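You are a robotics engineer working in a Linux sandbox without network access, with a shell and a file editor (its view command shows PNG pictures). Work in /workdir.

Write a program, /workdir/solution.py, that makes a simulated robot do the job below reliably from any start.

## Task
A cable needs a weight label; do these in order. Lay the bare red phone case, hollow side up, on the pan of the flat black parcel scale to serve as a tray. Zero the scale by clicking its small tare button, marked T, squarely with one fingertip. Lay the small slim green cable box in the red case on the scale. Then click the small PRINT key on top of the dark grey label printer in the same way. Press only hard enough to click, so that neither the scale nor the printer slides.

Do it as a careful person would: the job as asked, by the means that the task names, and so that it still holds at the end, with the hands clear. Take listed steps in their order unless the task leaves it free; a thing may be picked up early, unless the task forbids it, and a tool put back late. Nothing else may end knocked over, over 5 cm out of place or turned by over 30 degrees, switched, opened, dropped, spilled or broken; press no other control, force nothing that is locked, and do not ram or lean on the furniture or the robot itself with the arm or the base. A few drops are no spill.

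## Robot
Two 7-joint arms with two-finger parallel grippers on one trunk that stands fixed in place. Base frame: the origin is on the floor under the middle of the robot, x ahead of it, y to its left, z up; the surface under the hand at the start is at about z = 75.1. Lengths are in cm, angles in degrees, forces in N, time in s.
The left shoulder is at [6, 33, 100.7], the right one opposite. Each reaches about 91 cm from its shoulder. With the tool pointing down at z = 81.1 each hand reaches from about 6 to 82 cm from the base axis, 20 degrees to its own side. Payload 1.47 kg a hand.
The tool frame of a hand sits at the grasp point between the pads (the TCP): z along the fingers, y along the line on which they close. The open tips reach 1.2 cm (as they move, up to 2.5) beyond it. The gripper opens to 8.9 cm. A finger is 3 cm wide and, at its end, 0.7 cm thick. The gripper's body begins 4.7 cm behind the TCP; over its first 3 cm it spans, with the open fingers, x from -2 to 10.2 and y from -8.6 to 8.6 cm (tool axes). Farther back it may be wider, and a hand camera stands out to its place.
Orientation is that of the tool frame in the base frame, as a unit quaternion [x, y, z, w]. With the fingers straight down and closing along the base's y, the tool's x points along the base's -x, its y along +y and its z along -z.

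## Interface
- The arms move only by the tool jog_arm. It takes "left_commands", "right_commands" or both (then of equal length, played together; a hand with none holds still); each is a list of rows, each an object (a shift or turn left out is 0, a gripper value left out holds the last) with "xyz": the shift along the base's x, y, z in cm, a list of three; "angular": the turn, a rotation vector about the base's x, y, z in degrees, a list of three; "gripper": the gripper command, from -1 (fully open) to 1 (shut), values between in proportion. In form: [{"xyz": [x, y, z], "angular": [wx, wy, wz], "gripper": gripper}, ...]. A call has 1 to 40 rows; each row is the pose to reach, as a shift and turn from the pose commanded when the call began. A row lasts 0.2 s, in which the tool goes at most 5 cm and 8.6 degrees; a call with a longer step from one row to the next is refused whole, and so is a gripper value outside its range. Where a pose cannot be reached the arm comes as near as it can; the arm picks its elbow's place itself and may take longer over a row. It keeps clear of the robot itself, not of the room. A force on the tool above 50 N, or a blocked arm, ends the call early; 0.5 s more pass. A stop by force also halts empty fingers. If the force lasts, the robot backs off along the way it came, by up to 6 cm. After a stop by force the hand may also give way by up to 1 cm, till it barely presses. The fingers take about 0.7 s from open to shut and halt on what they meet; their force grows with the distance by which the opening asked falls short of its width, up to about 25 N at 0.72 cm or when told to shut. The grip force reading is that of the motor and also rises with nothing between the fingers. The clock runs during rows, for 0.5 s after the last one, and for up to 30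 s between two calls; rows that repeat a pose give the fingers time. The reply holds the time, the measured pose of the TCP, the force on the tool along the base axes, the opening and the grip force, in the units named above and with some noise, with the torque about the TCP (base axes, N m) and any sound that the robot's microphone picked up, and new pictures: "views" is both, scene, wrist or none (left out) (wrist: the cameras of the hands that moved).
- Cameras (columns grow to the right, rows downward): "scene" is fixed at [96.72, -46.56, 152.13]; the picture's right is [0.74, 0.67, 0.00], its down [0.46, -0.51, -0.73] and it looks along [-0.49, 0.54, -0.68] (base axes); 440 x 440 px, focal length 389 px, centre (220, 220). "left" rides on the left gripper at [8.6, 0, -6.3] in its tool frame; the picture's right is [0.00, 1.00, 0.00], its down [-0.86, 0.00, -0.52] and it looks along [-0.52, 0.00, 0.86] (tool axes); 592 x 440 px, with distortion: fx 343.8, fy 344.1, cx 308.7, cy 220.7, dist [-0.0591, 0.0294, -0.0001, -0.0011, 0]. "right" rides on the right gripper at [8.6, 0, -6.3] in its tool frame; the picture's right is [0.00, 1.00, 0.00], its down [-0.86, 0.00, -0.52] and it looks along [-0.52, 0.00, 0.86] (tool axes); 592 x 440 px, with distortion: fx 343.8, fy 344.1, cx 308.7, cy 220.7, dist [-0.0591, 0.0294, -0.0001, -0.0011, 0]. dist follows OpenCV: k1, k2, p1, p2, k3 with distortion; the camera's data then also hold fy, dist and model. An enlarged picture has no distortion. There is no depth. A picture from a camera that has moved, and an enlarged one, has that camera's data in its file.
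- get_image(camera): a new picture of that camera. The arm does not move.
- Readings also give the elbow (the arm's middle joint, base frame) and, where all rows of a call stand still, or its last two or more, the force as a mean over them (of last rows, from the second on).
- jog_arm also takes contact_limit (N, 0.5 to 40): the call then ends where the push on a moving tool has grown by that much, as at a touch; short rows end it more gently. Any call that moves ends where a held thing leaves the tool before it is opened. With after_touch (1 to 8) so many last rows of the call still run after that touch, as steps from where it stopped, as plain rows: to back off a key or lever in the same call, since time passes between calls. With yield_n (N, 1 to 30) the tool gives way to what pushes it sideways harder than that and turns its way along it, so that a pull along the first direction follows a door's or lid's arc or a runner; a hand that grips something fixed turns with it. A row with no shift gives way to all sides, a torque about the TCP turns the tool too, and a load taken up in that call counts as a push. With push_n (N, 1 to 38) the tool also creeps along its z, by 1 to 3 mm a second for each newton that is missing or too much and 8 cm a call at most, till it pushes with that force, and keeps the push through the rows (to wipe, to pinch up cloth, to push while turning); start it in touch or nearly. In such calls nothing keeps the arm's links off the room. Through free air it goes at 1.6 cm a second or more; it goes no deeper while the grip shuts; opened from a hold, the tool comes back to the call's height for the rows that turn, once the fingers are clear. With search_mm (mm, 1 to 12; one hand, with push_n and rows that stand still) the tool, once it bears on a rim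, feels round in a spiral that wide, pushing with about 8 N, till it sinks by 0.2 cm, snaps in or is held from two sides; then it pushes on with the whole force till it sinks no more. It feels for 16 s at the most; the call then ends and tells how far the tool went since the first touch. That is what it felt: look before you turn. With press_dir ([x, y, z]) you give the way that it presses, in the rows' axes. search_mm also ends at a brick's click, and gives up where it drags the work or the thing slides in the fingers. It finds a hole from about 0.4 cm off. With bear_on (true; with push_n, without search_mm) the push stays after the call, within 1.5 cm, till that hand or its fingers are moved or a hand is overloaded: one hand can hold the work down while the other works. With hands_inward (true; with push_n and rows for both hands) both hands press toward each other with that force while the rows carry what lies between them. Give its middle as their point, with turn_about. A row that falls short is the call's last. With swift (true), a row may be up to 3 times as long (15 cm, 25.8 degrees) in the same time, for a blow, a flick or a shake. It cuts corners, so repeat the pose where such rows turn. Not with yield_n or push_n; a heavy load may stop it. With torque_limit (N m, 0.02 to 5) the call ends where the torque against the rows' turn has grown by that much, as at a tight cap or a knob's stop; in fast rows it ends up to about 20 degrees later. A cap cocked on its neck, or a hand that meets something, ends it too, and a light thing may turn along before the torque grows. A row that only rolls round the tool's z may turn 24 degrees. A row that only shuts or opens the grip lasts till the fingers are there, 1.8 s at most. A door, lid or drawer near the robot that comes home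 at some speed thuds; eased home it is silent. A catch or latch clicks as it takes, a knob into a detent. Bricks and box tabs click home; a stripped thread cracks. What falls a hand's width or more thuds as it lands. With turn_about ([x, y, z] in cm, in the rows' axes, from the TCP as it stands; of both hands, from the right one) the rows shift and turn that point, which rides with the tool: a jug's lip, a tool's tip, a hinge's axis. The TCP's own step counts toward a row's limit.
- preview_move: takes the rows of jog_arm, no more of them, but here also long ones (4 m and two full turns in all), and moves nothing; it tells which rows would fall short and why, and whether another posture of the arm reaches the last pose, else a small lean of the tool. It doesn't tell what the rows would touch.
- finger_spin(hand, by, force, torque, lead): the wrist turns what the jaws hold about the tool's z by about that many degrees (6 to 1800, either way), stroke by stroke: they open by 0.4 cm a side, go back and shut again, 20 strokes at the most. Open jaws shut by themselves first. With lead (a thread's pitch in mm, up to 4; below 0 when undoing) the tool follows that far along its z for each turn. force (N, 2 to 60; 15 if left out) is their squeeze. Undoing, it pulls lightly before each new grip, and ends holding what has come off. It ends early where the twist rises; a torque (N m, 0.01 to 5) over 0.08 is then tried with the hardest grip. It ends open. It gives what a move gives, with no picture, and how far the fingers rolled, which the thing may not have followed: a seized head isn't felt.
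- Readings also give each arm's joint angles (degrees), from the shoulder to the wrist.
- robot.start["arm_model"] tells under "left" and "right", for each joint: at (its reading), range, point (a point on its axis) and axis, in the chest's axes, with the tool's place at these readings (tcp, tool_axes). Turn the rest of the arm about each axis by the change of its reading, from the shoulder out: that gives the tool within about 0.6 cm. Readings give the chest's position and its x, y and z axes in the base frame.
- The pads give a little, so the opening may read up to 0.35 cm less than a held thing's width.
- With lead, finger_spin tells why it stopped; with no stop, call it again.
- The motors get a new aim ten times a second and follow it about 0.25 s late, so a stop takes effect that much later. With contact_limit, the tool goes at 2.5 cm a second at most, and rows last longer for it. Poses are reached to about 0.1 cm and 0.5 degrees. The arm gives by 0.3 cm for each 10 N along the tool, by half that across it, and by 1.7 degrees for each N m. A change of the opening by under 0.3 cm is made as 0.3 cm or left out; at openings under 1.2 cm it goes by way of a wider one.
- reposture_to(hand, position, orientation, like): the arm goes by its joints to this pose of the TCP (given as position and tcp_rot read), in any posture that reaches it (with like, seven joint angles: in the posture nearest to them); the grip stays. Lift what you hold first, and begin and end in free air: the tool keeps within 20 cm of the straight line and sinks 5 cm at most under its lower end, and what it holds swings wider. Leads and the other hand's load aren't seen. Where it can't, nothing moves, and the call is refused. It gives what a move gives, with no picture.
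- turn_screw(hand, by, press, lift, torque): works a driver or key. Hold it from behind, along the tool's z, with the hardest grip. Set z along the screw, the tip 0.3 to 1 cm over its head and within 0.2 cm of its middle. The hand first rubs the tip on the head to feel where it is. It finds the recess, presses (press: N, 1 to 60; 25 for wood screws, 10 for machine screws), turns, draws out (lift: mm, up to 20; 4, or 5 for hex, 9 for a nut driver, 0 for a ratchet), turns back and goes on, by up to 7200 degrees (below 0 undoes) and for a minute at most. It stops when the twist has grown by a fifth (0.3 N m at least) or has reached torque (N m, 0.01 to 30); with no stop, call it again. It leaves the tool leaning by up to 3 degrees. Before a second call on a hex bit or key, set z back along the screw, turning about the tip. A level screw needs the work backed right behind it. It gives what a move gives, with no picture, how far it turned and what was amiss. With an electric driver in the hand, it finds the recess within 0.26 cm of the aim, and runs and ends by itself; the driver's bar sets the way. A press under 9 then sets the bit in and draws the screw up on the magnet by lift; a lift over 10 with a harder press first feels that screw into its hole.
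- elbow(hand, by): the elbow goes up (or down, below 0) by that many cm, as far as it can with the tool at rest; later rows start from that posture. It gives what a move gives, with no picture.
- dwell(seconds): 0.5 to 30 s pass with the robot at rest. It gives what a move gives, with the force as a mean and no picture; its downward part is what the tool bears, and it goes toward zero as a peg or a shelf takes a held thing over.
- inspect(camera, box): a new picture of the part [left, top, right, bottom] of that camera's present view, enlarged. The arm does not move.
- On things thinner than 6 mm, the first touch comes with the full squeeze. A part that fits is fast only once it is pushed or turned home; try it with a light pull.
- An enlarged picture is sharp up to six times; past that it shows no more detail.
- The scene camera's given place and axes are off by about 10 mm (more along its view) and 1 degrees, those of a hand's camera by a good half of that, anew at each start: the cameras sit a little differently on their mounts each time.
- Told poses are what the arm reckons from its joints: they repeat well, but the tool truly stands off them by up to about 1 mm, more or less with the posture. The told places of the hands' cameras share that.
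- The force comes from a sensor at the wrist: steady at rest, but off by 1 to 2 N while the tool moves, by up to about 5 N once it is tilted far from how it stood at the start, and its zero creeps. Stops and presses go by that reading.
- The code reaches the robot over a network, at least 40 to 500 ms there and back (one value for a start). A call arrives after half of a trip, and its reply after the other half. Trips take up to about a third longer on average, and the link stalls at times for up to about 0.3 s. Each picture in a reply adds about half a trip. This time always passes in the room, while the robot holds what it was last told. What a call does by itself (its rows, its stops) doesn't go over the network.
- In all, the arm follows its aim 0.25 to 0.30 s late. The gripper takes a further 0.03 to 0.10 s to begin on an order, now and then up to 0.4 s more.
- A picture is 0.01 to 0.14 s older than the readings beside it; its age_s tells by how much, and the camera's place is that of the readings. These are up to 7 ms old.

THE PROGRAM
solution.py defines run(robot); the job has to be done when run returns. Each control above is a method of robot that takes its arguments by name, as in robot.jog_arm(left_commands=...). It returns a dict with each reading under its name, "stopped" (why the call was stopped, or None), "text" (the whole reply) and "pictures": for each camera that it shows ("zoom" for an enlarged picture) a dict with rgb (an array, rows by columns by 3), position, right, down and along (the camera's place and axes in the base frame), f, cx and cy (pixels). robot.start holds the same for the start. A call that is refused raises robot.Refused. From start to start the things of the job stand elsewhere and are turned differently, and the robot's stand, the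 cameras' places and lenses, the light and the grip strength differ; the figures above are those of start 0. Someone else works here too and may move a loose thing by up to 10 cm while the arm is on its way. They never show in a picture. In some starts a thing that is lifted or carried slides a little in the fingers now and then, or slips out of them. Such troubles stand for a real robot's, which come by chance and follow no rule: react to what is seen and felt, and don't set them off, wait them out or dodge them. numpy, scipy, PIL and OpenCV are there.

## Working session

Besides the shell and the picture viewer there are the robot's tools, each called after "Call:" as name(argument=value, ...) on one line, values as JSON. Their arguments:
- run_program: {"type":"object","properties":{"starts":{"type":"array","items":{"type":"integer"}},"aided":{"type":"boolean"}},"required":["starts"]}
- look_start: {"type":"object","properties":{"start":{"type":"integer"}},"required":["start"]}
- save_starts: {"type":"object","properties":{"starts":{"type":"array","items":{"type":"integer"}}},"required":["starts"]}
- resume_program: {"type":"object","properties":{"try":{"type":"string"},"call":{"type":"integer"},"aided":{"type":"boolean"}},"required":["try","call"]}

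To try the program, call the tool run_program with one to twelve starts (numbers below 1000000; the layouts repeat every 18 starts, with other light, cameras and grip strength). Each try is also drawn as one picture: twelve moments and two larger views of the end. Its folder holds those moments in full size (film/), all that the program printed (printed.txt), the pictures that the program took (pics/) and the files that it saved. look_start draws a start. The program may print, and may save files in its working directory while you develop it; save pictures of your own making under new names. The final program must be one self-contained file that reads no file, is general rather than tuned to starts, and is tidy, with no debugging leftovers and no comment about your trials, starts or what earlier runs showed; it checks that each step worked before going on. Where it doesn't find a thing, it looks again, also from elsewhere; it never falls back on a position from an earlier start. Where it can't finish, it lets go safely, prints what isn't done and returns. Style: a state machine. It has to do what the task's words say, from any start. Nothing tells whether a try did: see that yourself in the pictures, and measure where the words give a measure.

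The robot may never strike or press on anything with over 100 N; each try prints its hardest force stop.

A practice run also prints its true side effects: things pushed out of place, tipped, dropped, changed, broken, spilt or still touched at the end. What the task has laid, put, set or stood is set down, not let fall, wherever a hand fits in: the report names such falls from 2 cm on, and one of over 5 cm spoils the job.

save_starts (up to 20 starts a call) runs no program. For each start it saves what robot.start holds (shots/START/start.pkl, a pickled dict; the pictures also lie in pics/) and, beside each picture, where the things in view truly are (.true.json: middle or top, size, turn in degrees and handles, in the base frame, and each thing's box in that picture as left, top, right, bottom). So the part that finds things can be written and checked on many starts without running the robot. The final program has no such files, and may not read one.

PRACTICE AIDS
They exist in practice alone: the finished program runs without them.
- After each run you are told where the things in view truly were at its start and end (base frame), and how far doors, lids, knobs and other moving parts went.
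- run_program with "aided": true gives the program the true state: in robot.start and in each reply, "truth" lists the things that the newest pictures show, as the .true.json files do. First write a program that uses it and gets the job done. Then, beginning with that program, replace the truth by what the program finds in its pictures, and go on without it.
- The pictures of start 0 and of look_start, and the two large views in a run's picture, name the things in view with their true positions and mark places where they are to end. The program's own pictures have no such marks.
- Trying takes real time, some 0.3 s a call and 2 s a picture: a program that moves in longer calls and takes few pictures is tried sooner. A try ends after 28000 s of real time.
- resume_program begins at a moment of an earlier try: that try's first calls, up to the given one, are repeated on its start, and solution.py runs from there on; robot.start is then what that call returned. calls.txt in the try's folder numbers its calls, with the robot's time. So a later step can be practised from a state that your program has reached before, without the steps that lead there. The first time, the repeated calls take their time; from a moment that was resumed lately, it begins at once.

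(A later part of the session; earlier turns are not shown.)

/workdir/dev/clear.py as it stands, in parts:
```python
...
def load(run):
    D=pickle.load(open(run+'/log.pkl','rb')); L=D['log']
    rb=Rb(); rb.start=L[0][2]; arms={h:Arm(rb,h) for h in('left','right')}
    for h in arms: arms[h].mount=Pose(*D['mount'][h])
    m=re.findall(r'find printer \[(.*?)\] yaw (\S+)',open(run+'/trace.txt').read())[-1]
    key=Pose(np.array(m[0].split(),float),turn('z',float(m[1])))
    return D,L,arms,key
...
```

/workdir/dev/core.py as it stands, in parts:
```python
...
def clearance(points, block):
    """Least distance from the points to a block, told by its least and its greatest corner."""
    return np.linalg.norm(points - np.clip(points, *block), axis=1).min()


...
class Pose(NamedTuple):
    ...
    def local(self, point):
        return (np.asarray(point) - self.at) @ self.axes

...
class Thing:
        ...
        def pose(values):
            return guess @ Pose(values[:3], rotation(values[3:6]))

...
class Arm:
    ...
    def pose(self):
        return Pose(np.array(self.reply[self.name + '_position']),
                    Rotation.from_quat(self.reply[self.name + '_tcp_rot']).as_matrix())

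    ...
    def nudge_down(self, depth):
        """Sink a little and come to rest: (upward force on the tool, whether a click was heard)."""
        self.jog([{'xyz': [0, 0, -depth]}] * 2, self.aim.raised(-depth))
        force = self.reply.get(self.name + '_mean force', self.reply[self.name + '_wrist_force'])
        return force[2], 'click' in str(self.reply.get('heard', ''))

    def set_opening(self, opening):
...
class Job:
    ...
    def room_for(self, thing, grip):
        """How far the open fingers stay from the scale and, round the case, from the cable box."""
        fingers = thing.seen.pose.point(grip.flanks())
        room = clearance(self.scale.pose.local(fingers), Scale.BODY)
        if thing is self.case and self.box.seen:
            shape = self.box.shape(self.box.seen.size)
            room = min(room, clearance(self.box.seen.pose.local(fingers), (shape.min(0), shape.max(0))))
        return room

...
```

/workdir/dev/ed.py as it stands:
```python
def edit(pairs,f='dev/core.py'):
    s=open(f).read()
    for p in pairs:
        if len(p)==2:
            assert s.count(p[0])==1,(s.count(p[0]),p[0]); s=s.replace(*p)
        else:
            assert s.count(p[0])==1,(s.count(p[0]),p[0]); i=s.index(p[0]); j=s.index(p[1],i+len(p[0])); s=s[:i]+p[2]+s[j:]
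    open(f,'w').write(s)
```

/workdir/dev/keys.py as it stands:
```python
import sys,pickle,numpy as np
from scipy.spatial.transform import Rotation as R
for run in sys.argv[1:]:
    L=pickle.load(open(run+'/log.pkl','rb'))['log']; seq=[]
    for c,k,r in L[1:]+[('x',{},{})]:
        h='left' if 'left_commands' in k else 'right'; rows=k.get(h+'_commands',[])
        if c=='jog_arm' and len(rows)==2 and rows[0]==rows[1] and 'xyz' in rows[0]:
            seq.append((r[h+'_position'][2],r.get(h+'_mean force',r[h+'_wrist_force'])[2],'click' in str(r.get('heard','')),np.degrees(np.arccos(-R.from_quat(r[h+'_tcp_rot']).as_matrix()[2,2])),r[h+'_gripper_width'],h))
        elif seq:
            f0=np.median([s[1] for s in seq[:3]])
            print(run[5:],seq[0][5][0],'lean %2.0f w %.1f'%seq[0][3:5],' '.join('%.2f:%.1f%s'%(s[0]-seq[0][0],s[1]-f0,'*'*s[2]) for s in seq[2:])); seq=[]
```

Call:
run_program(starts=[1806,1809,1821,1826,1832,1835], aided=true)

```text
start 1806: the program ran to its end; ended at 293 s after 189 calls; force stops 0; side effects: none; picture: runs/013_start1806/film.png
truly, at the start (base frame, cm): bare phone case middle [29.2, -9.5, 75.5], turned 1.0 degrees; parcel scale pan top [49.8, -16.7, 76.7], turned -84.0 degrees; parcel scale tare button middle [40.0, -23.3, 76.8], slid to -0.0 (shut 0.0, open 0.2); cable box middle [39.3, 20.4, 75.8], turned 10.0 degrees; red phone case top [29.2, -9.5, 75.1], turned 1.0 degrees; print key middle [86.8, 3.3, 83.1], slid to -0.0 (shut 0.0, open 0.2); parcel scale middle [48.0, -16.9, 75.8], turned -84.0 degrees; packed phone case middle [61.5, 1.0, 75.5], turned -84.0 degrees; empty yellow-topped sleeve middle [59.9, 13.9, 75.0]; bare phone case middle [56.2, 26.1, 75.5], turned -80.0 degrees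; screen glass middle [63.2, -28.4, 75.9], turned -84.0 degrees; customer phone middle [63.2, -28.4, 75.4], turned -84.0 degrees; bare phone case middle [55.2, 35.6, 75.5], turned -86.0 degrees
truly, at the end (base frame, cm): bare phone case middle [49.5, -16.9, 77.3], turned 5.0 degrees; parcel scale pan top [49.8, -16.7, 76.7], turned -84.0 degrees; parcel scale tare button middle [40.0, -23.3, 76.8], slid to -0.0 (shut 0.0, open 0.2); cable box middle [49.6, -16.5, 77.8], turned 6.0 degrees; red phone case top [49.5, -16.9, 76.9], turned 5.0 degrees; print key middle [86.8, 3.3, 83.1], slid to -0.0 (shut 0.0, open 0.2)
truly, parts that move: parcel scale tare button slides from 0 (shut) to 2 (open) mm: -0 at the start, -0 to 2 on the way, -0 at the end; print key slides from 0 (shut) to 2 (open) mm: -0 at the start, -0 to 1.5 on the way, -0 at the end; curing lamp start key slides from 0 (shut) to 2 (open) mm: -0 at the start, -0 to -0 on the way, -0 at the end; curing lamp drawer slides from 0 (shut) to 175 (open) mm: 0 at the start, 0 to 0 on the way, 0 at the end; label printer lid turns from 0 (shut) to 105 (open) degrees: -0 at the start, -0 to -0 on the way, -0 at the end; sealer time dial turns from -45 (shut) to 45 (open) degrees: -45 at the start, -45 to -45 on the way, -45 at the end; sealer arm turns from -20 (shut) to 0 (open) degrees: -20 at the start, -20 to -20 on the way, -20 at the end
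LAY_CASE: DROPPED red case 12.3 cm short
LAY_CASE: DROPPED red case 6.7 cm short
LAY_BOX: DROPPED cable box 14.8 cm short
LAY_BOX: DROPPED cable box 3.0 cm short
Done: the cable is weighed and its label printed.

start 1809: the program ran to its end; ended at 346 s after 224 calls; force stops 0; side effects: none; picture: runs/013_start1809/film.png
truly, at the start (base frame, cm): bare phone case middle [39.7, 1.8, 76.5], turned -120.0 degrees; parcel scale pan top [48.2, -21.7, 77.7], turned -97.0 degrees; parcel scale tare button middle [37.2, -26.0, 77.8], slid to -0.0 (shut 0.0, open 0.2); cable box middle [47.3, 24.4, 76.8], turned -162.0 degrees; red phone case top [39.7, 1.8, 76.1], turned -120.0 degrees; print key middle [88.7, -10.1, 84.2], slid to -0.0 (shut 0.0, open 0.2); empty yellow-topped sleeve middle [64.7, 6.1, 76.1]; bare phone case middle [63.7, 18.8, 76.5], turned -93.0 degrees; packed phone case middle [63.5, -6.9, 76.5], turned -97.0 degrees; bare phone case middle [64.8, 28.2, 76.5], turned -99.0 degrees; parcel scale middle [46.4, -21.5, 76.8], turned -97.0 degrees; sealer time dial middle [76.2, 29.4, 79.3], turned to -45.0 degrees (shut -45.0, open 45.0)
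truly, at the end (base frame, cm): bare phone case middle [48.1, -21.6, 78.3], turned 174.0 degrees; parcel scale pan top [48.2, -21.7, 77.7], turned -97.0 degrees; parcel scale tare button middle [37.2, -26.0, 77.8], slid to -0.0 (shut 0.0, open 0.2); cable box middle [48.1, -21.7, 78.8], turned 174.0 degrees; red phone case top [48.1, -21.6, 77.9], turned 174.0 degrees; print key middle [88.7, -10.1, 84.2], slid to -0.0 (shut 0.0, open 0.2); sponge middle [56.3, -48.8, 77.5]
truly, parts that move: parcel scale tare button slides from 0 (shut) to 2 (open) mm: -0 at the start, -0 to 2 on the way, -0 at the end; print key slides from 0 (shut) to 2 (open) mm: -0 at the start, -0 to 1.5 on the way, -0 at the end; sealer time dial turns from -45 (shut) to 45 (open) degrees: -45 at the start, -45 to -45 on the way, -45 at the end; curing lamp start key slides from 0 (shut) to 2 (open) mm: -0 at the start, -0 to -0 on the way, -0 at the end; label printer lid turns from 0 (shut) to 105 (open) degrees: -0 at the start, -0 to -0 on the way, -0 at the end; curing lamp drawer slides from 0 (shut) to 175 (open) mm: 0 at the start, 0 to 0 on the way, 0 at the end
LAY_CASE: DROPPED red case 8.9 cm short
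TAKE_CASE: the red case is not where it was
LAY_CASE: DROPPED red case 7.5 cm short
LAY_BOX: DROPPED cable box 9.8 cm short
LAY_BOX: DROPPED cable box 8.2 cm short
LAY_BOX: stopped in row 4 (right hand): the held thing left the tool; the commanded pose is now the measured one
Done: the cable is weighed and its label printed.

start 1821: the program ran to its end; ended at 306 s after 191 calls; force stops 0; side effects: none; picture: runs/013_start1821/film.png
truly, at the start (base frame, cm): bare phone case middle [38.3, 9.6, 74.8], turned -151.0 degrees; parcel scale pan top [44.9, -10.3, 76.1], turned -92.0 degrees; parcel scale tare button middle [34.3, -15.4, 76.2], slid to -0.0 (shut 0.0, open 0.2); cable box middle [40.1, 26.3, 75.2], turned -25.0 degrees; red phone case top [38.3, 9.6, 74.5], turned -151.0 degrees; print key middle [84.5, 4.2, 82.5], slid to -0.0 (shut 0.0, open 0.2); empty yellow-topped sleeve middle [59.3, 18.6, 74.4]; packed phone case middle [59.1, 5.6, 74.9], turned -92.0 degrees; bare phone case middle [57.4, 31.2, 74.8], turned -88.0 degrees; parcel scale middle [43.1, -10.2, 75.2], turned -92.0 degrees; bare phone case middle [57.8, 40.7, 74.8], turned -94.0 degrees; screen glass middle [56.6, -23.8, 75.3], turned -92.0 degrees; customer phone middle [56.6, -23.8, 74.8], turned -92.0 degrees; sealer time dial middle [69.1, 42.7, 77.7], turned to -45.0 degrees (shut -45.0, open 45.0)
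truly, at the end (base frame, cm): bare phone case middle [45.0, -10.7, 76.6], turned 179.0 degrees; parcel scale pan top [44.9, -10.3, 76.1], turned -92.0 degrees; parcel scale tare button middle [34.3, -15.4, 76.2], slid to -0.0 (shut 0.0, open 0.2); cable box middle [45.0, -10.8, 77.2], turned -1.0 degrees; red phone case top [45.0, -10.7, 76.3], turned 179.0 degrees; print key middle [84.5, 4.2, 82.5], slid to -0.0 (shut 0.0, open 0.2)
truly, parts that move: parcel scale tare button slides from 0 (shut) to 2 (open) mm: -0 at the start, -0 to 2 on the way, -0 at the end; print key slides from 0 (shut) to 2 (open) mm: -0 at the start, -0 to 1.4 on the way, -0 at the end; sealer time dial turns from -45 (shut) to 45 (open) degrees: -45 at the start, -45 to -45 on the way, -45 at the end; curing lamp start key slides from 0 (shut) to 2 (open) mm: -0 at the start, -0 to -0 on the way, -0 at the end; curing lamp drawer slides from 0 (shut) to 175 (open) mm: 0 at the start, 0 to 0 on the way, 0 at the end; label printer lid turns from 0 (shut) to 105 (open) degrees: -0 at the start, -0 to -0 on the way, -0 at the end; sealer arm turns from -20 (shut) to 0 (open) degrees: -20 at the start, -20 to -20 on the way, -20 at the end
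LAY_CASE: DROPPED red case 14.8 cm short
LAY_CASE: DROPPED red case 8.5 cm short
LAY_BOX: DROPPED cable box 9.9 cm short
LAY_BOX: DROPPED cable box 5.1 cm short
Done: the cable is weighed and its label printed.

start 1826: the program ran to its end; ended at 353 s after 194 calls; force stops 0; side effects: none; picture: runs/013_start1826/film.png
truly, at the start (base frame, cm): bare phone case middle [26.0, 2.2, 74.7], turned -178.0 degrees; parcel scale pan top [44.1, -13.6, 76.0], turned -93.0 degrees; parcel scale tare button middle [33.4, -18.6, 76.1], slid to -0.0 (shut 0.0, open 0.2); cable box middle [30.6, 37.6, 75.1], turned -46.0 degrees; red phone case top [26.0, 2.2, 74.4], turned -178.0 degrees; print key middle [83.7, 0.6, 82.4], slid to -0.0 (shut 0.0, open 0.2); parcel scale middle [42.3, -13.5, 75.1], turned -93.0 degrees; empty yellow-topped sleeve middle [58.7, 15.2, 74.3]; packed phone case middle [58.3, 2.2, 74.8], turned -93.0 degrees; bare phone case middle [56.9, 27.8, 74.7], turned -89.0 degrees; screen glass middle [55.6, -27.2, 75.2], turned -93.0 degrees; customer phone middle [55.6, -27.2, 74.7], turned -93.0 degrees; bare phone case middle [57.3, 37.3, 74.7], turned -95.0 degrees; sponge middle [54.0, -40.1, 75.8]; sealer time dial middle [68.6, 39.2, 77.6], turned to -45.0 degrees (shut -45.0, open 45.0); curing lamp start key middle [79.6, -17.6, 80.4], slid to -0.0 (shut 0.0, open 0.2)
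truly, at the end (base frame, cm): bare phone case middle [44.1, -13.4, 76.5], turned 178.0 degrees; parcel scale pan top [44.1, -13.6, 76.0], turned -93.0 degrees; parcel scale tare button middle [33.4, -18.6, 76.1], slid to -0.0 (shut 0.0, open 0.2); cable box middle [44.2, -13.5, 77.1], turned 178.0 degrees; red phone case top [44.1, -13.4, 76.2], turned 178.0 degrees; print key middle [83.7, 0.6, 82.4], slid to -0.0 (shut 0.0, open 0.2); sponge middle [54.0, -40.1, 75.8]
truly, parts that move: parcel scale tare button slides from 0 (shut) to 2 (open) mm: -0 at the start, -0 to 2 on the way, -0 at the end; print key slides from 0 (shut) to 2 (open) mm: -0 at the start, -0 to 1.5 on the way, -0 at the end; sealer time dial turns from -45 (shut) to 45 (open) degrees: -45 at the start, -45 to -45 on the way, -45 at the end; curing lamp start key slides from 0 (shut) to 2 (open) mm: -0 at the start, -0 to -0 on the way, -0 at the end; curing lamp drawer slides from 0 (shut) to 175 (open) mm: 0 at the start, 0 to 0 on the way, 0 at the end; label printer lid turns from 0 (shut) to 105 (open) degrees: -0 at the start, -0 to -0 on the way, -0 at the end; sealer arm turns from -20 (shut) to 0 (open) degrees: -20 at the start, -20 to -20 on the way, -20 at the end
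LAY_CASE: DROPPED red case 9.1 cm short
LAY_CASE: DROPPED red case 6.9 cm short
LAY_BOX: DROPPED cable box 14.2 cm short
LAY_BOX: DROPPED cable box 8.8 cm short
Done: the cable is weighed and its label printed.

start 1832: the program ran to its end; ended at 314 s after 199 calls; force stops 0; side effects: none; picture: runs/013_start1832/film.png
truly, at the start (base frame, cm): bare phone case middle [34.4, -5.3, 74.6], turned 172.0 degrees; parcel scale pan top [46.8, -23.7, 75.8], turned -89.0 degrees; parcel scale tare button middle [36.6, -29.4, 75.9], slid to -0.0 (shut 0.0, open 0.2); cable box middle [23.6, 15.0, 74.9], turned -3.0 degrees; red phone case top [34.4, -5.3, 74.2], turned 172.0 degrees; print key middle [85.4, -6.7, 82.3], slid to -0.0 (shut 0.0, open 0.2); parcel scale middle [45.0, -23.8, 74.9], turned -89.0 degrees; screen glass middle [59.3, -36.5, 75.0], turned -89.0 degrees; customer phone middle [59.3, -36.5, 74.5], turned -89.0 degrees; sponge middle [58.6, -49.5, 75.6]; empty yellow-topped sleeve middle [59.4, 6.0, 74.2]; packed phone case middle [59.9, -6.9, 74.6], turned -89.0 degrees; bare phone case middle [56.7, 18.5, 74.6], turned -85.0 degrees
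truly, at the end (base frame, cm): bare phone case middle [47.0, -23.8, 76.4], turned -180.0 degrees; parcel scale pan top [46.8, -23.7, 75.8], turned -89.0 degrees; parcel scale tare button middle [36.6, -29.4, 75.9], slid to -0.0 (shut 0.0, open 0.2); cable box middle [46.9, -23.9, 76.9], turned -1.0 degrees; red phone case top [47.0, -23.8, 76.0], turned -180.0 degrees; print key middle [85.4, -6.7, 82.3], slid to -0.0 (shut 0.0, open 0.2); sponge middle [58.6, -49.5, 75.6]
truly, parts that move: parcel scale tare button slides from 0 (shut) to 2 (open) mm: -0 at the start, -0 to 1.9 on the way, -0 at the end; print key slides from 0 (shut) to 2 (open) mm: -0 at the start, -0 to 1.5 on the way, -0 at the end; curing lamp start key slides from 0 (shut) to 2 (open) mm: -0 at the start, -0 to -0 on the way, -0 at the end; label printer lid turns from 0 (shut) to 105 (open) degrees: -0 at the start, -0 to -0 on the way, -0 at the end; curing lamp drawer slides from 0 (shut) to 175 (open) mm: 0 at the start, 0 to 0 on the way, 0 at the end; sealer arm turns from -20 (shut) to 0 (open) degrees: -20 at the start, -20 to -20 on the way, -20 at the end; sealer time dial turns from -45 (shut) to 45 (open) degrees: -45 at the start, -45 to -45 on the way, -45 at the end
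LAY_CASE: DROPPED red case 12.9 cm short
LAY_CASE: DROPPED red case 8.7 cm short
LAY_BOX: DROPPED cable box 10.4 cm short
LAY_BOX: DROPPED cable box 7.0 cm short
TAKE_BOX: the fingers met something on their way round the cable box
TAKE_BOX: the fingers met something on their way round the cable box
Done: the cable is weighed and its label printed.

start 1835: the program ran to its end; ended at 288 s after 190 calls; force stops 0; side effects: none; picture: runs/013_start1835/film.png
truly, at the start (base frame, cm): bare phone case middle [37.7, 9.2, 74.6], turned -173.0 degrees; parcel scale pan top [45.8, -11.4, 75.9], turned -89.0 degrees; parcel scale tare button middle [35.5, -17.1, 76.0], slid to -0.0 (shut 0.0, open 0.2); cable box middle [27.7, 22.0, 75.0], turned -161.0 degrees; red phone case top [37.7, 9.2, 74.3], turned -173.0 degrees; print key middle [84.4, 5.5, 82.3], slid to -0.0 (shut 0.0, open 0.2); parcel scale middle [44.0, -11.4, 75.0], turned -89.0 degrees; screen glass middle [58.2, -24.2, 75.1], turned -89.0 degrees; customer phone middle [58.2, -24.2, 74.5], turned -89.0 degrees; bare phone case middle [55.8, 30.8, 74.6], turned -85.0 degrees; empty yellow-topped sleeve middle [58.4, 18.3, 74.2]; sponge middle [57.4, -37.2, 75.7]; packed phone case middle [59.0, 5.3, 74.7], turned -89.0 degrees; bare phone case middle [55.6, 40.3, 74.6], turned -91.0 degrees; curing lamp start key middle [81.5, -13.0, 80.3], slid to -0.0 (shut 0.0, open 0.2)
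truly, at the end (base frame, cm): bare phone case middle [46.0, -11.3, 76.4], turned 180.0 degrees; parcel scale pan top [45.8, -11.4, 75.9], turned -89.0 degrees; parcel scale tare button middle [35.5, -17.1, 76.0], slid to -0.0 (shut 0.0, open 0.2); cable box middle [46.2, -11.1, 77.0], turned 180.0 degrees; red phone case top [46.0, -11.3, 76.1], turned 180.0 degrees; print key middle [84.4, 5.5, 82.3], slid to -0.0 (shut 0.0, open 0.2)
truly, parts that move: parcel scale tare button slides from 0 (shut) to 2 (open) mm: -0 at the start, -0 to 2 on the way, -0 at the end; print key slides from 0 (shut) to 2 (open) mm: -0 at the start, -0 to 1.5 on the way, -0 at the end; curing lamp start key slides from 0 (shut) to 2 (open) mm: -0 at the start, -0 to -0 on the way, -0 at the end; curing lamp drawer slides from 0 (shut) to 175 (open) mm: 0 at the start, 0 to 0 on the way, 0 at the end; label printer lid turns from 0 (shut) to 105 (open) degrees: -0 at the start, -0 to -0 on the way, -0 at the end; sealer arm turns from -20 (shut) to 0 (open) degrees: -20 at the start, -20 to -20 on the way, -20 at the end; sealer time dial turns from -45 (shut) to 45 (open) degrees: -45 at the start, -45 to -45 on the way, -45 at the end
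LAY_CASE: DROPPED red case 14.6 cm short
LAY_CASE: DROPPED red case 4.8 cm short
LAY_BOX: DROPPED cable box 11.8 cm short
LAY_BOX: DROPPED cable box 8.2 cm short
Done: the cable is weighed and its label printed.
```

```bash
cd /workdir && for r in runs/013_*; do echo $r; grep -h "GRIP\|SETBACK" $r/trace.txt | cut -c1-150; done; python3 dev/keys.py runs/013_* | cut -c1-250
```

```text
runs/013_start1806
 GRIP red case Grip(tips=(0.0, 0, 0.25), width=8.0, opening=8.88) room 0.63
SETBACK lay_case DROPPED red case 12.3 cm short
 GRIP red case Grip(tips=(0.0, 0, 0.25), width=8.0, opening=8.88) room 1.41
SETBACK lay_case DROPPED red case 6.7 cm short
 GRIP red case Grip(tips=(0.0, 0, 0.25), width=8.0, opening=8.88) room 0.08
 GRIP cable box Grip(tips=(0.0, 0, 0.5), width=3.0, opening=4.6) room 27.53
SETBACK lay_box DROPPED cable box 14.8 cm short
 GRIP cable box Grip(tips=(0.0, 0, 0.5), width=3.0, opening=4.6) room 5.72
SETBACK lay_box DROPPED cable box 3.0 cm short
 GRIP cable box Grip(tips=(0.0, 0, 0.5), width=3.0, opening=4.6) room 0.62
runs/013_start1809
 GRIP red case Grip(tips=(0.0, 0, 0.25), width=8.0, opening=8.88) room 7.39
SETBACK lay_case DROPPED red case 8.9 cm short
 GRIP red case Grip(tips=(0, -3.9, 0.4), width=0.2, opening=2.4) room 1.08
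SETBACK take_case the red case is not where it was
 GRIP red case Grip(tips=(0.0, 0, 0.25), width=8.0, opening=8.88) room 0.36
SETBACK lay_case DROPPED red case 7.5 cm short
 GRIP red case Grip(tips=(0.0, 0, 0.25), width=8.0, opening=8.88) room 1.06
 GRIP cable box Grip(tips=(0.0, 0, 0.5), width=3.0, opening=4.6) room 33.83
SETBACK lay_box DROPPED cable box 9.8 cm short
 GRIP cable box Grip(tips=(0.0, 0, 0.5), width=3.0, opening=4.6) room 23.48
SETBACK lay_box DROPPED cable box 8.2 cm short
 GRIP cable box Grip(tips=(0.0, 0, 0.5), width=3.0, opening=4.6) room 1.36
SETBACK lay_box stopped in row 4 (right hand): the held thing left the tool; the commanded pose is now the measured one
 GRIP cable box Grip(tips=(0.0, 0, 0.5), width=3.0, opening=4.6) room 1.29
runs/013_start1821
 GRIP red case Grip(tips=(0.0, 0, 0.25), width=8.0, opening=8.88) room 6.41
SETBACK lay_case DROPPED red case 14.8 cm short
 GRIP red case Grip(tips=(0.0, 0, 0.25), width=8.0, opening=8.88) room 2.35
SETBACK lay_case DROPPED red case 8.5 cm short
 GRIP red case Grip(tips=(0.0, 0, 0.25), width=8.0, opening=8.88) room 0.54
 GRIP cable box Grip(tips=(0.0, 0, 0.5), width=3.0, opening=4.6) room 24.65
SETBACK lay_box DROPPED cable box 9.9 cm short
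 GRIP cable box Grip(tips=(0.0, 0, 0.5), width=3.0, opening=4.6) room 0.70
SETBACK lay_box DROPPED cable box 5.1 cm short
 GRIP cable box Grip(tips=(0.0, 0, 0.5), width=3.0, opening=4.6) room 0.62
runs/013_start1826
 GRIP red case Grip(tips=(0.0, 0, 0.25), width=8.0, opening=8.88) room 4.87
SETBACK lay_case DROPPED red case 9.1 cm short
 GRIP red case Grip(tips=(4.1, 0, 0.25), width=8.0, opening=8.88) room 1.69
SETBACK lay_case DROPPED red case 6.9 cm short
 GRIP red case Grip(tips=(0.0, 0, 0.25), width=8.0, opening=8.88) room 0.58
 GRIP cable box Grip(tips=(0.0, 0, 0.5), width=3.0, opening=4.6) room 37.90
SETBACK lay_box DROPPED cable box 14.2 cm short
 GRIP cable box Grip(tips=(0.0, 0, 0.5), width=3.0, opening=4.6) room 2.86
SETBACK lay_box DROPPED cable box 8.8 cm short
 GRIP cable box Grip(tips=(0.0, 0, 0.5), width=3.0, opening=4.6) room 1.47
runs/013_start1832
 GRIP red case Grip(tips=(0.0, 0, 0.25), width=8.0, opening=8.88) room 7.60
SETBACK lay_case DROPPED red case 12.9 cm short
 GRIP red case Grip(tips=(0.0, 0, 0.25), width=8.0, opening=8.88) room 0.88
SETBACK lay_case DROPPED red case 8.7 cm short
 GRIP red case Grip(tips=(0.0, 0, 0.25), width=8.0, opening=8.88) room 0.44
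 GRIP cable box Grip(tips=(0.0, 0, 0.5), width=3.0, opening=4.6) room 29.30
SETBACK lay_box DROPPED cable box 10.4 cm short
 GRIP cable box Grip(tips=(0.0, 0, 0.5), width=3.0, opening=4.6) room 1.28
SETBACK lay_box DROPPED cable box 7.0 cm short
 GRIP cable box Grip(tips=(0.0, 0, 0.5), width=3.0, opening=4.6) room 0.62
SETBACK take_box the fingers met something on their way round the cable box
 GRIP cable box Grip(tips=(0.0, 0, 0.5), width=3.0, opening=4.6) room 0.62
SETBACK take_box the fingers met something on their way round the cable box
 GRIP cable box Grip(tips=(2.45, 0, 0.5), width=3.0, opening=4.6) room 0.62
runs/013_start1835
 GRIP red case Grip(tips=(0.0, 0, 0.25), width=8.0, opening=8.88) room 7.68
SETBACK lay_case DROPPED red case 14.6 cm short
 GRIP red case Grip(tips=(0.0, 0, 0.25), width=8.0, opening=8.88) room 5.42
SETBACK lay_case DROPPED red case 4.8 cm short
 GRIP red case Grip(tips=(0.0, 0, 0.25), width=8.0, opening=8.88) room 0.58
 GRIP cable box Grip(tips=(0.0, 0, 0.5), width=3.0, opening=4.6) room 23.65
SETBACK lay_box DROPPED cable box 11.8 cm short
 GRIP cable box Grip(tips=(0.0, 0, 0.5), width=3.0, opening=4.6) room 2.38
SETBACK lay_box DROPPED cable box 8.2 cm short
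 GRIP cable box Grip(tips=(0.0, 0, 0.5), width=3.0, opening=4.6) room 1.18
013_start1806 r lean  0 w 8.9 -0.30:0.0 -0.50:0.1 -0.54:1.1 -0.68:2.3* -0.85:4.4
013_start1806 l lean 26 w 8.0 -0.29:0.0 -0.39:-0.1 -0.49:0.7 -0.62:1.8* -0.70:3.1
013_start1809 r lean  0 w 8.9 -0.31:0.0 -0.40:-0.3 -0.57:1.3 -0.70:2.2* -0.85:3.6
013_start1809 r lean 24 w 8.9 -0.26:0.0 -0.48:0.0 -0.57:-0.1 -0.64:1.7 -0.71:2.3* -0.83:4.9
013_start1821 r lean  0 w 8.9 -0.26:-0.1 -0.46:0.0 -0.57:-0.3 -0.72:1.4* -0.91:3.9
013_start1821 l lean 18 w 8.9 -0.29:0.1 -0.50:0.0 -0.59:0.1 -0.67:2.5 -0.73:3.2* -0.86:4.1
013_start1826 r lean  0 w 8.9 -0.34:0.1 -0.45:-0.1 -0.50:0.7 -0.67:1.9* -0.82:4.8
013_start1826 l lean 20 w 8.8 -0.29:0.0 -0.37:0.3 -0.49:1.7 -0.56:2.6* -0.71:4.8
013_start1832 l lean  0 w 8.9 
013_start1832 r lean  0 w 8.9 -0.34:0.1 -0.42:0.0 -0.47:1.4 -0.57:2.7* -0.76:4.6
013_start1832 r lean 18 w 8.9 -0.33:-0.2 -0.41:-0.2 -0.47:2.0 -0.52:2.6 -0.60:3.6* -0.71:5.1
013_start1835 r lean  0 w 8.9 -0.25:0.0 -0.45:-0.1 -0.51:1.0 -0.65:2.4* -0.84:4.9
013_start1835 l lean 18 w 8.9 -0.27:0.1 -0.44:0.2 -0.48:1.1 -0.61:1.9* -0.70:3.7
```

```bash
cd /workdir && ls runs | tr '\n' ' '; ls runs/013_start1806; grep -rho "print key slides[^;]*" runs/*/ --include=*.txt 2>/dev/null | sort | uniq -c; grep -n "STATE\|SETBACK\|refined\|find red\|find cable" runs/013_start1832/trace.txt | sed -n '55,110p' | cut -c1-170
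```

```text
002_start0 003_start1 004_start4 005_start0 005_start14 005_start4 006_start19 006_start20 006_start21 006_start23 006_start24 006_start25 006_start26 006_start27 006_start28 006_start29 006_start30 006_start31 007_start33 007_start34 007_start35 007_start36 007_start40 007_start42 007_start45 007_start47 007_start50 007_start51 007_start52 007_start53 008_start34 009_start34 010_start1001 010_start1002 010_start1003 010_start1004 010_start1005 010_start1006 010_start1007 010_start1008 010_start1009 010_start1010 010_start1011 010_start1012 011_start1800 011_start1802 011_start1806 011_start1808 011_start1809 011_start1810 011_start1812 011_start1814 012_start1806 013_start1806 013_start1809 013_start1821 013_start1826 013_start1832 013_start1835 calls.txt
film
film.png
log.pkl
pics
printed.txt
solution.py
trace.txt
155: find red case [ 46.67 -23.66  78.09] yaw 91.2 tilt 0.4 (16.4, 8.0, 1.1) ov 0.99 vis 0.93
161:STATE LAY_CASE -> CHECK_CASE
164: find red case [ 46.58 -23.72  75.73] yaw 91.2 tilt 0.5 (16.4, 8.0, 1.1) ov 0.99 vis 1.00
167:STATE CHECK_CASE -> PRESS_TARE
181:STATE PRESS_TARE -> CHECK_TARE
186: find red case [ 46.6  -23.74  75.75] yaw 91.3 tilt 0.3 (16.4, 8.0, 1.1) ov 0.98 vis 1.00
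187:STATE CHECK_TARE -> TAKE_BOX
190: find cable box [23.62 15.04 73.99] yaw 87.0 tilt 0.1 (9.8, 3.0, 1.8) ov 0.98 vis 1.00
195: find cable box [23.67 14.97 73.95] yaw 86.9 tilt 0.1 (9.8, 3.0, 1.8) ov 0.99 vis 1.00
196: refined case [ 46.6  -23.74  75.75] yaw 91.3 tilt 0.3 | box [23.68 15.03 74.11] yaw 86.8 tilt 0.0
199: find cable box [23.68 14.95 73.93] yaw 86.9 tilt 0.3 (9.8, 3.0, 1.8) ov 0.98 vis 1.00
200: refined case [ 46.6  -23.74  75.75] yaw 91.3 tilt 0.3 | box [23.69 15.01 74.11] yaw 86.8 tilt 0.0
205: find cable box [23.68 14.92 73.93] yaw 86.9 tilt 0.6 (9.8, 3.0, 1.8) ov 0.99 vis 1.00
206: refined case [ 46.6  -23.74  75.75] yaw 91.3 tilt 0.3 | box [23.7  14.99 74.11] yaw 86.8 tilt 0.0
208:STATE TAKE_BOX -> LAY_BOX
211: find cable box [23.79 14.81 77.84] yaw 86.8 tilt 0.8 (9.8, 3.0, 1.8) ov 0.99 vis 0.82
214:SETBACK lay_box DROPPED cable box 10.4 cm short
220: find cable box [ 38.31 -12.28  74.7 ] yaw 89.0 tilt 2.8 (9.8, 3.0, 1.8) ov 0.98 vis 1.00
221: find red case [ 46.82 -23.81  75.05] yaw 91.1 tilt 0.3 (16.4, 8.0, 1.1) ov 0.97 vis 1.00
222:STATE CHECK_BOX -> TAKE_BOX
223: find cable box [ 38.31 -12.28  74.7 ] yaw 89.0 tilt 2.8 (9.8, 3.0, 1.8) ov 0.98 vis 1.00
228: find cable box [ 37.86 -12.08  75.22] yaw 90.0 tilt 10.2 (9.8, 3.0, 1.8) ov 0.98 vis 1.00
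229: refined case [ 46.82 -23.81  75.05] yaw 91.1 tilt 0.3 | box [ 37.92 -12.29  74.66] yaw 90.1 tilt 12.1
232: find cable box [ 37.53 -12.11  74.96] yaw 90.0 tilt 13.2 (9.8, 3.0, 1.8) ov 0.97 vis 1.00
233: refined case [ 46.82 -23.81  75.05] yaw 91.1 tilt 0.3 | box [ 37.92 -12.4   74.56] yaw 90.1 tilt 18.9
238: find cable box [ 37.3  -12.1   74.97] yaw 90.3 tilt 12.0 (9.8, 3.0, 1.8) ov 0.97 vis 0.96
239: refined case [ 46.82 -23.81  75.05] yaw 91.1 tilt 0.3 | box [ 37.78 -12.31  74.77] yaw 90.3 tilt 19.7
241:STATE TAKE_BOX -> LAY_BOX
244: find cable box [ 37.91 -12.07  78.64] yaw 90.5 tilt 7.1 (9.8, 3.0, 1.8) ov 1.00 vis 0.80
247:SETBACK lay_box DROPPED cable box 7.0 cm short
253: find cable box [ 41.14 -15.88  75.65] yaw 79.4 tilt 1.0 (9.8, 3.0, 1.8) ov 0.99 vis 1.00
254: find red case [ 46.96 -23.89  75.72] yaw 90.0 tilt 0.7 (16.4, 8.0, 1.1) ov 0.99 vis 1.00
255:STATE CHECK_BOX -> TAKE_BOX
256: find cable box [ 41.14 -15.88  75.65] yaw 79.4 tilt 1.0 (9.8, 3.0, 1.8) ov 0.99 vis 1.00
261: find cable box [ 41.23 -16.01  75.63] yaw 79.5 tilt 1.4 (9.8, 3.0, 1.8) ov 0.97 vis 1.00
262: refined case [ 46.96 -23.89  75.72] yaw 90.0 tilt 0.7 | box [ 41.19 -15.92  75.91] yaw 79.3 tilt 0.0
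265: find cable box [ 41.23 -15.99  75.7 ] yaw 79.5 tilt 0.3 (9.8, 3.0, 1.8) ov 0.99 vis 1.00
266: refined case [ 46.96 -23.89  75.72] yaw 90.0 tilt 0.7 | box [ 41.22 -15.94  75.91] yaw 79.4 tilt 0.0
270:SETBACK take_box the fingers met something on their way round the cable box
275: find cable box [ 41.16 -15.92  75.76] yaw 79.6 tilt 0.4 (9.8, 3.0, 1.8) ov 0.98 vis 1.00
280: find cable box [ 41.17 -16.    75.58] yaw 79.5 tilt 1.0 (9.8, 3.0, 1.8) ov 0.98 vis 1.00
281: refined case [ 46.96 -23.89  75.72] yaw 90.0 tilt 0.7 | box [ 41.19 -15.93  75.91] yaw 79.4 tilt 0.0
284: find cable box [ 41.18 -15.96  75.73] yaw 79.5 tilt 0.6 (9.8, 3.0, 1.8) ov 0.98 vis 1.00
285: refined case [ 46.96 -23.89  75.72] yaw 90.0 tilt 0.7 | box [ 41.19 -15.93  75.91] yaw 79.5 tilt 0.0
289:SETBACK take_box the fingers met something on their way round the cable box
294: find cable box [ 41.16 -15.9   75.74] yaw 79.6 tilt 0.3 (9.8, 3.0, 1.8) ov 0.98 vis 1.00
299: find cable box [ 41.15 -16.12  75.43] yaw 79.5 tilt 0.7 (9.8, 3.0, 1.8) ov 0.96 vis 1.00
300: refined case [ 46.96 -23.89  75.72] yaw 90.0 tilt 0.7 | box [ 41.19 -15.88  75.91] yaw 79.4 tilt 0.0
303: find cable box [ 41.2  -15.97  75.78] yaw 79.5 tilt 0.2 (9.8, 3.0, 1.8) ov 0.99 vis 1.00
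304: refined case [ 46.96 -23.89  75.72] yaw 90.0 tilt 0.7 | box [ 41.21 -15.92  75.91] yaw 79.4 tilt 0.0
309: find cable box [ 41.21 -16.06  75.75] yaw 79.5 tilt 0.0 (9.8, 3.0, 1.8) ov 0.99 vis 1.00
310: refined case [ 46.96 -23.89  75.72] yaw 90.0 tilt 0.7 | box [ 41.23 -15.94  75.91] yaw 79.5 tilt 0.0
312:STATE TAKE_BOX -> LAY_BOX
315: find cable box [ 41.18 -16.1   77.93] yaw 78.9 tilt 0.7 (9.8, 3.0, 1.8) ov 1.00 vis 0.68
319: find cable box [ 46.97 -24.16  77.84] yaw 89.1 tilt 0.8 (9.8, 3.0, 1.8) ov 1.00 vis 0.69
325:STATE LAY_BOX -> CHECK_BOX
```

```bash
cd /workdir && tail -22 runs/013_start1821/trace.txt | cut -c1-200; cat dev/keys.py; python3 dev/keys.py runs/011_* | cut -c1-200 | head -8
```

```text
   175 preview every row is in reach
   176 jog l t 282.2 [79.96, 5.78, 85.58] [21, 66, -2, 39, 2, 57, 89] F [-0.3, 0.0, -0.1] w 8.88 0.0    
   177 jog l t 283.9 [80.01, 5.79, 83.21] [21, 67, -2, 40, 2, 54, 89] F [-0.5, -0.2, 0.2] w 8.88 0.1    
   178 jog l t 285.1 [80.0, 5.74, 83.08] [21, 67, -2, 40, 2, 54, 89] F [-0.5, -0.2, -0.1] w 8.88 0.1    
   179 jog l t 286.2 [80.02, 5.75, 82.88] [21, 67, -2, 40, 2, 54, 89] F [-0.6, 0.0, -0.2] w 8.88 0.0    
   180 jog l t 287.3 [80.01, 5.74, 82.79] [21, 67, -2, 40, 2, 54, 89] F [-0.5, -0.2, 0.0] w 8.88 0.1    
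   181 jog l t 288.4 [80.02, 5.75, 82.58] [21, 68, -2, 40, 2, 54, 89] F [-0.6, -0.1, -0.1] w 8.88 0.0    
   182 jog l t 289.5 [80.05, 5.74, 82.49] [21, 68, -2, 40, 2, 54, 89] F [-0.5, 0.0, 0.0] w 8.88 0.0    
   183 jog l t 290.6 [80.08, 5.72, 82.41] [21, 68, -2, 41, 2, 54, 89] F [-1.4, 0.3, 2.4] w 8.88 0.1    
   184 jog l t 292.0 [80.05, 5.76, 82.35] [21, 67, -2, 42, 2, 53, 89] F [-1.3, 0.0, 3.1] w 8.88 0.1    {'heard': 'click'}
   185 jog l t 293.1 [80.12, 5.69, 82.22] [21, 67, -2, 42, 2, 52, 89] F [-1.1, 0.4, 4.0] w 8.92 0.5    
   186 jog l t 294.8 [79.99, 5.73, 83.69] [21, 67, -2, 40, 2, 55, 89] F [-0.8, 0.1, -0.8] w 8.88 0.0    
   187 jog l t 296.5 [78.54, 6.35, 94.53] [21, 58, -3, 39, 2, 66, 89] F [-0.6, -0.4, -0.7] w 8.88 0.0    
STATE PRESS_PRINT -> CHECK_PRINT
   188 rep l t 299.9 [78.82, 8.03, 100.01] [18, 40, 2, 68, -1, 42, 1] F [-0.6, 0.2, -0.2] w 8.88 0.0    
   189 jog l t 300.9 [78.82, 8.03, 100.02] [18, 40, 2, 68, -1, 42, 1] F [-0.6, 0.2, -0.3] w 8.88 0.1 PIC   
 find printer [84.49  4.17 82.86] yaw -92.5 tilt 0.0
 read printer label
STATE CHECK_PRINT -> DONE
   190 jog l t 302.9 [78.77, 8.05, 109.96] [18, 42, 2, 47, -1, 60, 1] F [-0.6, 0.0, -0.3] w 8.88 0.0    
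   191 rep l t 305.4 [30.96, 57.97, 109.93] [-43, -24, -1, 118, -1, 86, 1] F [-0.4, 0.0, 0.0] w 8.88 0.1    
real 274.60586285591125
import sys,pickle,numpy as np
from scipy.spatial.transform import Rotation as R
for run in sys.argv[1:]:
    L=pickle.load(open(run+'/log.pkl','rb'))['log']; seq=[]
    for c,k,r in L[1:]+[('x',{},{})]:
        h='left' if 'left_commands' in k else 'right'; rows=k.get(h+'_commands',[])
        if c=='jog_arm' and len(rows)==2 and rows[0]==rows[1] and 'xyz' in rows[0]:
            seq.append((r[h+'_position'][2],r.get(h+'_mean force',r[h+'_wrist_force'])[2],'click' in str(r.get('heard','')),np.degrees(np.arccos(-R.from_quat(r[h+'_tcp_rot']).as_matrix()[2,2])),r[h+'_gripper_width'],h))
        elif seq:
            f0=np.median([s[1] for s in seq[:3]])
            print(run[5:],seq[0][5][0],'lean %2.0f w %.1f'%seq[0][3:5],' '.join('%.2f:%.1f%s'%(s[0]-seq[0][0],s[1]-f0,'*'*s[2]) for s in seq[2:])); seq=[]
011_start1800 r lean  0 w 8.8 -0.29:-0.1 -0.42:-0.4 -0.58:0.8 -0.68:1.2* -0.84:4.3
011_start1800 r lean 36 w 8.9 -0.34:-0.1 -0.42:0.5 -0.60:0.6 -0.72:1.8* -0.80:4.5
011_start1802 r lean  0 w 8.9 -0.31:-0.3 -0.52:-0.5 -0.61:-0.1 -0.66:1.3 -0.79:2.6* -0.97:5.3
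011_start1802 r lean 28 w 8.8 -0.28:0.0 -0.42:0.2 -0.57:0.0 -0.68:1.6* -0.80:2.6
011_start1808 r lean  0 w 8.9 -0.29:-0.2 -0.43:-0.1 -0.54:0.7 -0.66:1.7* -0.83:4.8
011_start1808 l lean 20 w 8.9 -0.27:0.0 -0.49:-0.4 -0.56:-0.2 -0.64:2.0 -0.72:2.5* -0.84:4.4
011_start1809 r lean  0 w 8.9 -0.32:0.1 -0.52:-0.2 -0.60:0.5 -0.74:2.1* -0.87:3.8
011_start1809 l lean  0 w 8.9 -0.32:0.1 -0.41:0.0 -0.52:1.3 -0.62:2.4* -0.79:4.3
```

```bash
cd /workdir && cat > solution.py <<'E'
def run(robot):
    r=robot.jog_arm(left_commands=[{'xyz':[0,0,-0.6]}]*2)
    for i in range(16):
        r=robot.jog_arm(left_commands=[{'xyz':[0,0,-0.06]}]*2,views='scene')
        k=[t for t in r['truth'] if t['name']=='print key'] if isinstance(r['truth'],list) else r['truth']
        print(r['left_position'],r.get('left_mean force'),r.get('heard'),[(t['now'],t['handles']) for t in k])
    robot.inspect(camera='left',box=[380,200,592,400])
    robot.jog_arm(left_commands=[{'xyz':[0,0,2]}]*2)
E
```

```text
(no output)
```

Call:
resume_program(try="013_start1821", call=177, aided=true)

```text
start 1821: the program ran to its end; ended at 306 s after 19 calls; force stops 0; side effects: none; picture: runs/014_start1821/film.png
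truly, at the start (base frame, cm): bare phone case middle [38.3, 9.6, 74.8], turned -151.0 degrees; parcel scale pan top [44.9, -10.3, 76.1], turned -92.0 degrees; parcel scale tare button middle [34.3, -15.4, 76.2], slid to -0.0 (shut 0.0, open 0.2); cable box middle [40.1, 26.3, 75.2], turned -25.0 degrees; red phone case top [38.3, 9.6, 74.5], turned -151.0 degrees; print key middle [84.5, 4.2, 82.5], slid to -0.0 (shut 0.0, open 0.2); empty yellow-topped sleeve middle [59.3, 18.6, 74.4]; packed phone case middle [59.1, 5.6, 74.9], turned -92.0 degrees; bare phone case middle [57.4, 31.2, 74.8], turned -88.0 degrees; parcel scale middle [43.1, -10.2, 75.2], turned -92.0 degrees; bare phone case middle [57.8, 40.7, 74.8], turned -94.0 degrees; screen glass middle [56.6, -23.8, 75.3], turned -92.0 degrees; customer phone middle [56.6, -23.8, 74.8], turned -92.0 degrees; sealer time dial middle [69.1, 42.7, 77.7], turned to -45.0 degrees (shut -45.0, open 45.0)
truly, at the end (base frame, cm): bare phone case middle [45.0, -10.7, 76.6], turned 179.0 degrees; parcel scale pan top [44.9, -10.3, 76.1], turned -92.0 degrees; parcel scale tare button middle [34.3, -15.4, 76.2], slid to -0.0 (shut 0.0, open 0.2); cable box middle [45.0, -10.8, 77.2], turned -1.0 degrees; red phone case top [45.0, -10.7, 76.3], turned 179.0 degrees; print key middle [84.5, 4.2, 82.5], slid to -0.0 (shut 0.0, open 0.2); label printer middle [86.5, 6.9, 78.4], turned -92.0 degrees; label printer lid middle [91.4, 6.7, 82.9], turned to -0.0 degrees (shut 0.0, open 105.0); label roll middle [91.4, 6.7, 79.0], turned -92.0 degrees; curing lamp drawer middle [83.6, -11.0, 75.6], slid to 0.0 (shut 0.0, open 17.5); curing lamp middle [87.1, -11.1, 77.4], turned -92.0 degrees; curing lamp start key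 middle [80.5, -14.1, 80.5], slid to -0.0 (shut 0.0, open 0.2); label printer cord middle [100.8, 9.9, 75.9]; packed phone case middle [59.1, 5.6, 74.9], turned -92.0 degrees; label printer plug middle [104.9, 11.1, 83.3], turned -92.0 degrees; empty yellow-topped sleeve middle [59.3, 18.6, 74.4]
truly, parts that move: parcel scale tare button slides from 0 (shut) to 2 (open) mm: -0 at the start, -0 to 2 on the way, -0 at the end; print key slides from 0 (shut) to 2 (open) mm: -0 at the start, -0 to 1.5 on the way, -0 at the end; sealer time dial turns from -45 (shut) to 45 (open) degrees: -45 at the start, -45 to -45 on the way, -45 at the end; curing lamp start key slides from 0 (shut) to 2 (open) mm: -0 at the start, -0 to -0 on the way, -0 at the end; curing lamp drawer slides from 0 (shut) to 175 (open) mm: 0 at the start, 0 to 0 on the way, 0 at the end; label printer lid turns from 0 (shut) to 105 (open) degrees: -0 at the start, -0 to -0 on the way, -0 at the end; sealer arm turns from -20 (shut) to 0 (open) degrees: -20 at the start, -20 to -20 on the way, -20 at the end
[80.02, 5.74, 82.57] None None [(-0.0, [[84.5, 4.2, 82.7]])]
[80.01, 5.75, 82.47] None None [(-0.0, [[84.5, 4.2, 82.7]])]
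[80.03, 5.74, 82.45] None None [(-0.0, [[84.5, 4.2, 82.7]])]
[80.03, 5.74, 82.44] None None [(-0.0, [[84.5, 4.2, 82.7]])]
[80.06, 5.73, 82.43] None None [(-0.0, [[84.5, 4.2, 82.7]])]
[80.07, 5.72, 82.4] None None [(0.03, [[84.5, 4.2, 82.7]])]
[80.07, 5.72, 82.4] None None [(0.02, [[84.5, 4.2, 82.7]])]
[80.09, 5.71, 82.35] None click [(0.06, [[84.5, 4.2, 82.6]])]
[80.09, 5.72, 82.35] None None [(0.06, [[84.5, 4.2, 82.6]])]
[80.07, 5.74, 82.32] None None [(0.08, [[84.5, 4.2, 82.6]])]
[80.12, 5.72, 82.28] None None [(0.09, [[84.5, 4.2, 82.6]])]
[80.13, 5.71, 82.26] None None [(0.11, [[84.5, 4.2, 82.6]])]
[80.15, 5.7, 82.25] None None [(0.11, [[84.5, 4.2, 82.6]])]
[80.18, 5.68, 82.18] None None [(0.15, [[84.5, 4.2, 82.6]])]
[80.18, 5.68, 82.17] None None [(0.15, [[84.5, 4.2, 82.6]])]
[80.25, 5.66, 82.17] None None [(0.15, [[84.5, 4.2, 82.5]])]
```

```bash
cd /workdir && python3 - <<'E'
import pickle,glob,collections
c=collections.Counter()
for f in glob.glob('runs/013_*/log.pkl')[:3]:
    for n,k,r in pickle.load(open(f,'rb'))['log'][1:]:
        if n!='jog_arm' or isinstance(r,str): continue
        rows=k.get('left_commands') or k.get('right_commands')
        kind='nudge' if len(rows)==2 and rows[0]==rows[1] else 'grip' if 'gripper' in rows[0] else 'look' if 'views' in k else 'move'
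        c[kind,tuple(x for x in r if 'mean' in x)]+=1
print(c)
E
```

```text
Counter({('move', ()): 164, ('look', ('left_mean force', 'right_mean force')): 158, ('grip', ('left_mean force', 'right_mean force')): 56, ('nudge', ()): 43})
```

```bash
cd /workdir && cat > dev/e.py <<'E'
import sys; sys.path.insert(0,'dev')
from ed import edit
edit([
('''        force = self.reply.get(self.name + '_mean force', self.reply[self.name + '_wrist_force'])
        return force[2], 'click' in str(self.reply.get('heard', ''))
''','''        return self.reply[self.name + '_wrist_force'][2], 'click' in str(self.reply.get('heard'))
'''),
('''from the scale and, round the case, from the cable box."""''','''from the scale and from the other loose thing."""'''),
('''        if thing is self.case and self.box.seen:
''','''        return room''','''        other = self.box if thing is self.case else self.case
        if other.seen:
            shape = other.shape(other.seen.size)
            room = min(room, clearance(other.seen.pose.local(fingers), (shape.min(0), shape.max(0))))
'''),
])
E
python3 dev/e.py
cat > dev/force.py <<'E'


# ---- force the rarer grips (practice only)
_cg,_bg=case_grips,box_grips
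def case_grips(*s):
    g=_cg(*s); return g[1:]+g[:1]
def box_grips(*s):
    g=_bg(*s); return g[-1:]+g[:-1]
E
cat dev/core.py dev/wrap.py dev/force.py > solution.py; python3 -c "import solution"; grep -h "SETBACK\|STATE\|find red" runs/011_start1806/trace.txt | head -20 | cut -c1-150
```

```text
 find red case [29.21 -9.48 74.86] yaw 91.2 tilt 2.7 (16.4, 8.0, 1.1) ov 0.98 vis 1.00
 find red case None
 find red case None
 find red case [29.09 -9.26 74.89] yaw 90.3 tilt 2.5 (16.4, 8.0, 1.1) ov 0.98 vis 0.93
 find red case None
 find red case None
 find red case None
 find red case [29.23 -9.4  75.05] yaw 91.1 tilt 3.6 (16.4, 8.0, 1.1) ov 0.98 vis 1.00
 find red case [ 28.79 -10.12  74.53] yaw 90.7 tilt 0.4 (16.4, 8.0, 1.1) ov 0.97 vis 0.56
 find red case None
STATE SURVEY -> TAKE_CASE
 find red case [29.23 -9.48 74.84] yaw 90.9 tilt 0.9 (16.4, 8.0, 1.1) ov 0.99 vis 1.00
 find red case [29.32 -9.4  74.95] yaw 91.0 tilt 0.1 (16.4, 8.0, 1.1) ov 0.99 vis 1.00
 find red case [ 31.78 -15.08  74.84] yaw 92.9 tilt 0.4 (16.4, 8.0, 1.1) ov 0.99 vis 1.00
SETBACK take_case the red case is not where it was
 find red case [ 31.68 -14.88  75.09] yaw 93.0 tilt 2.1 (16.4, 8.0, 1.1) ov 0.99 vis 1.00
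 find red case [ 31.76 -14.9   74.81] yaw 92.9 tilt 0.6 (16.4, 8.0, 1.1) ov 0.99 vis 1.00
 find red case [ 31.76 -14.91  74.85] yaw 92.9 tilt 0.4 (16.4, 8.0, 1.1) ov 0.99 vis 1.00
SETBACK take_case the fingers met something on their way round the red case
 find red case [ 31.57 -14.92  74.74] yaw 93.1 tilt 2.7 (16.4, 8.0, 1.1) ov 0.99 vis 1.00
```

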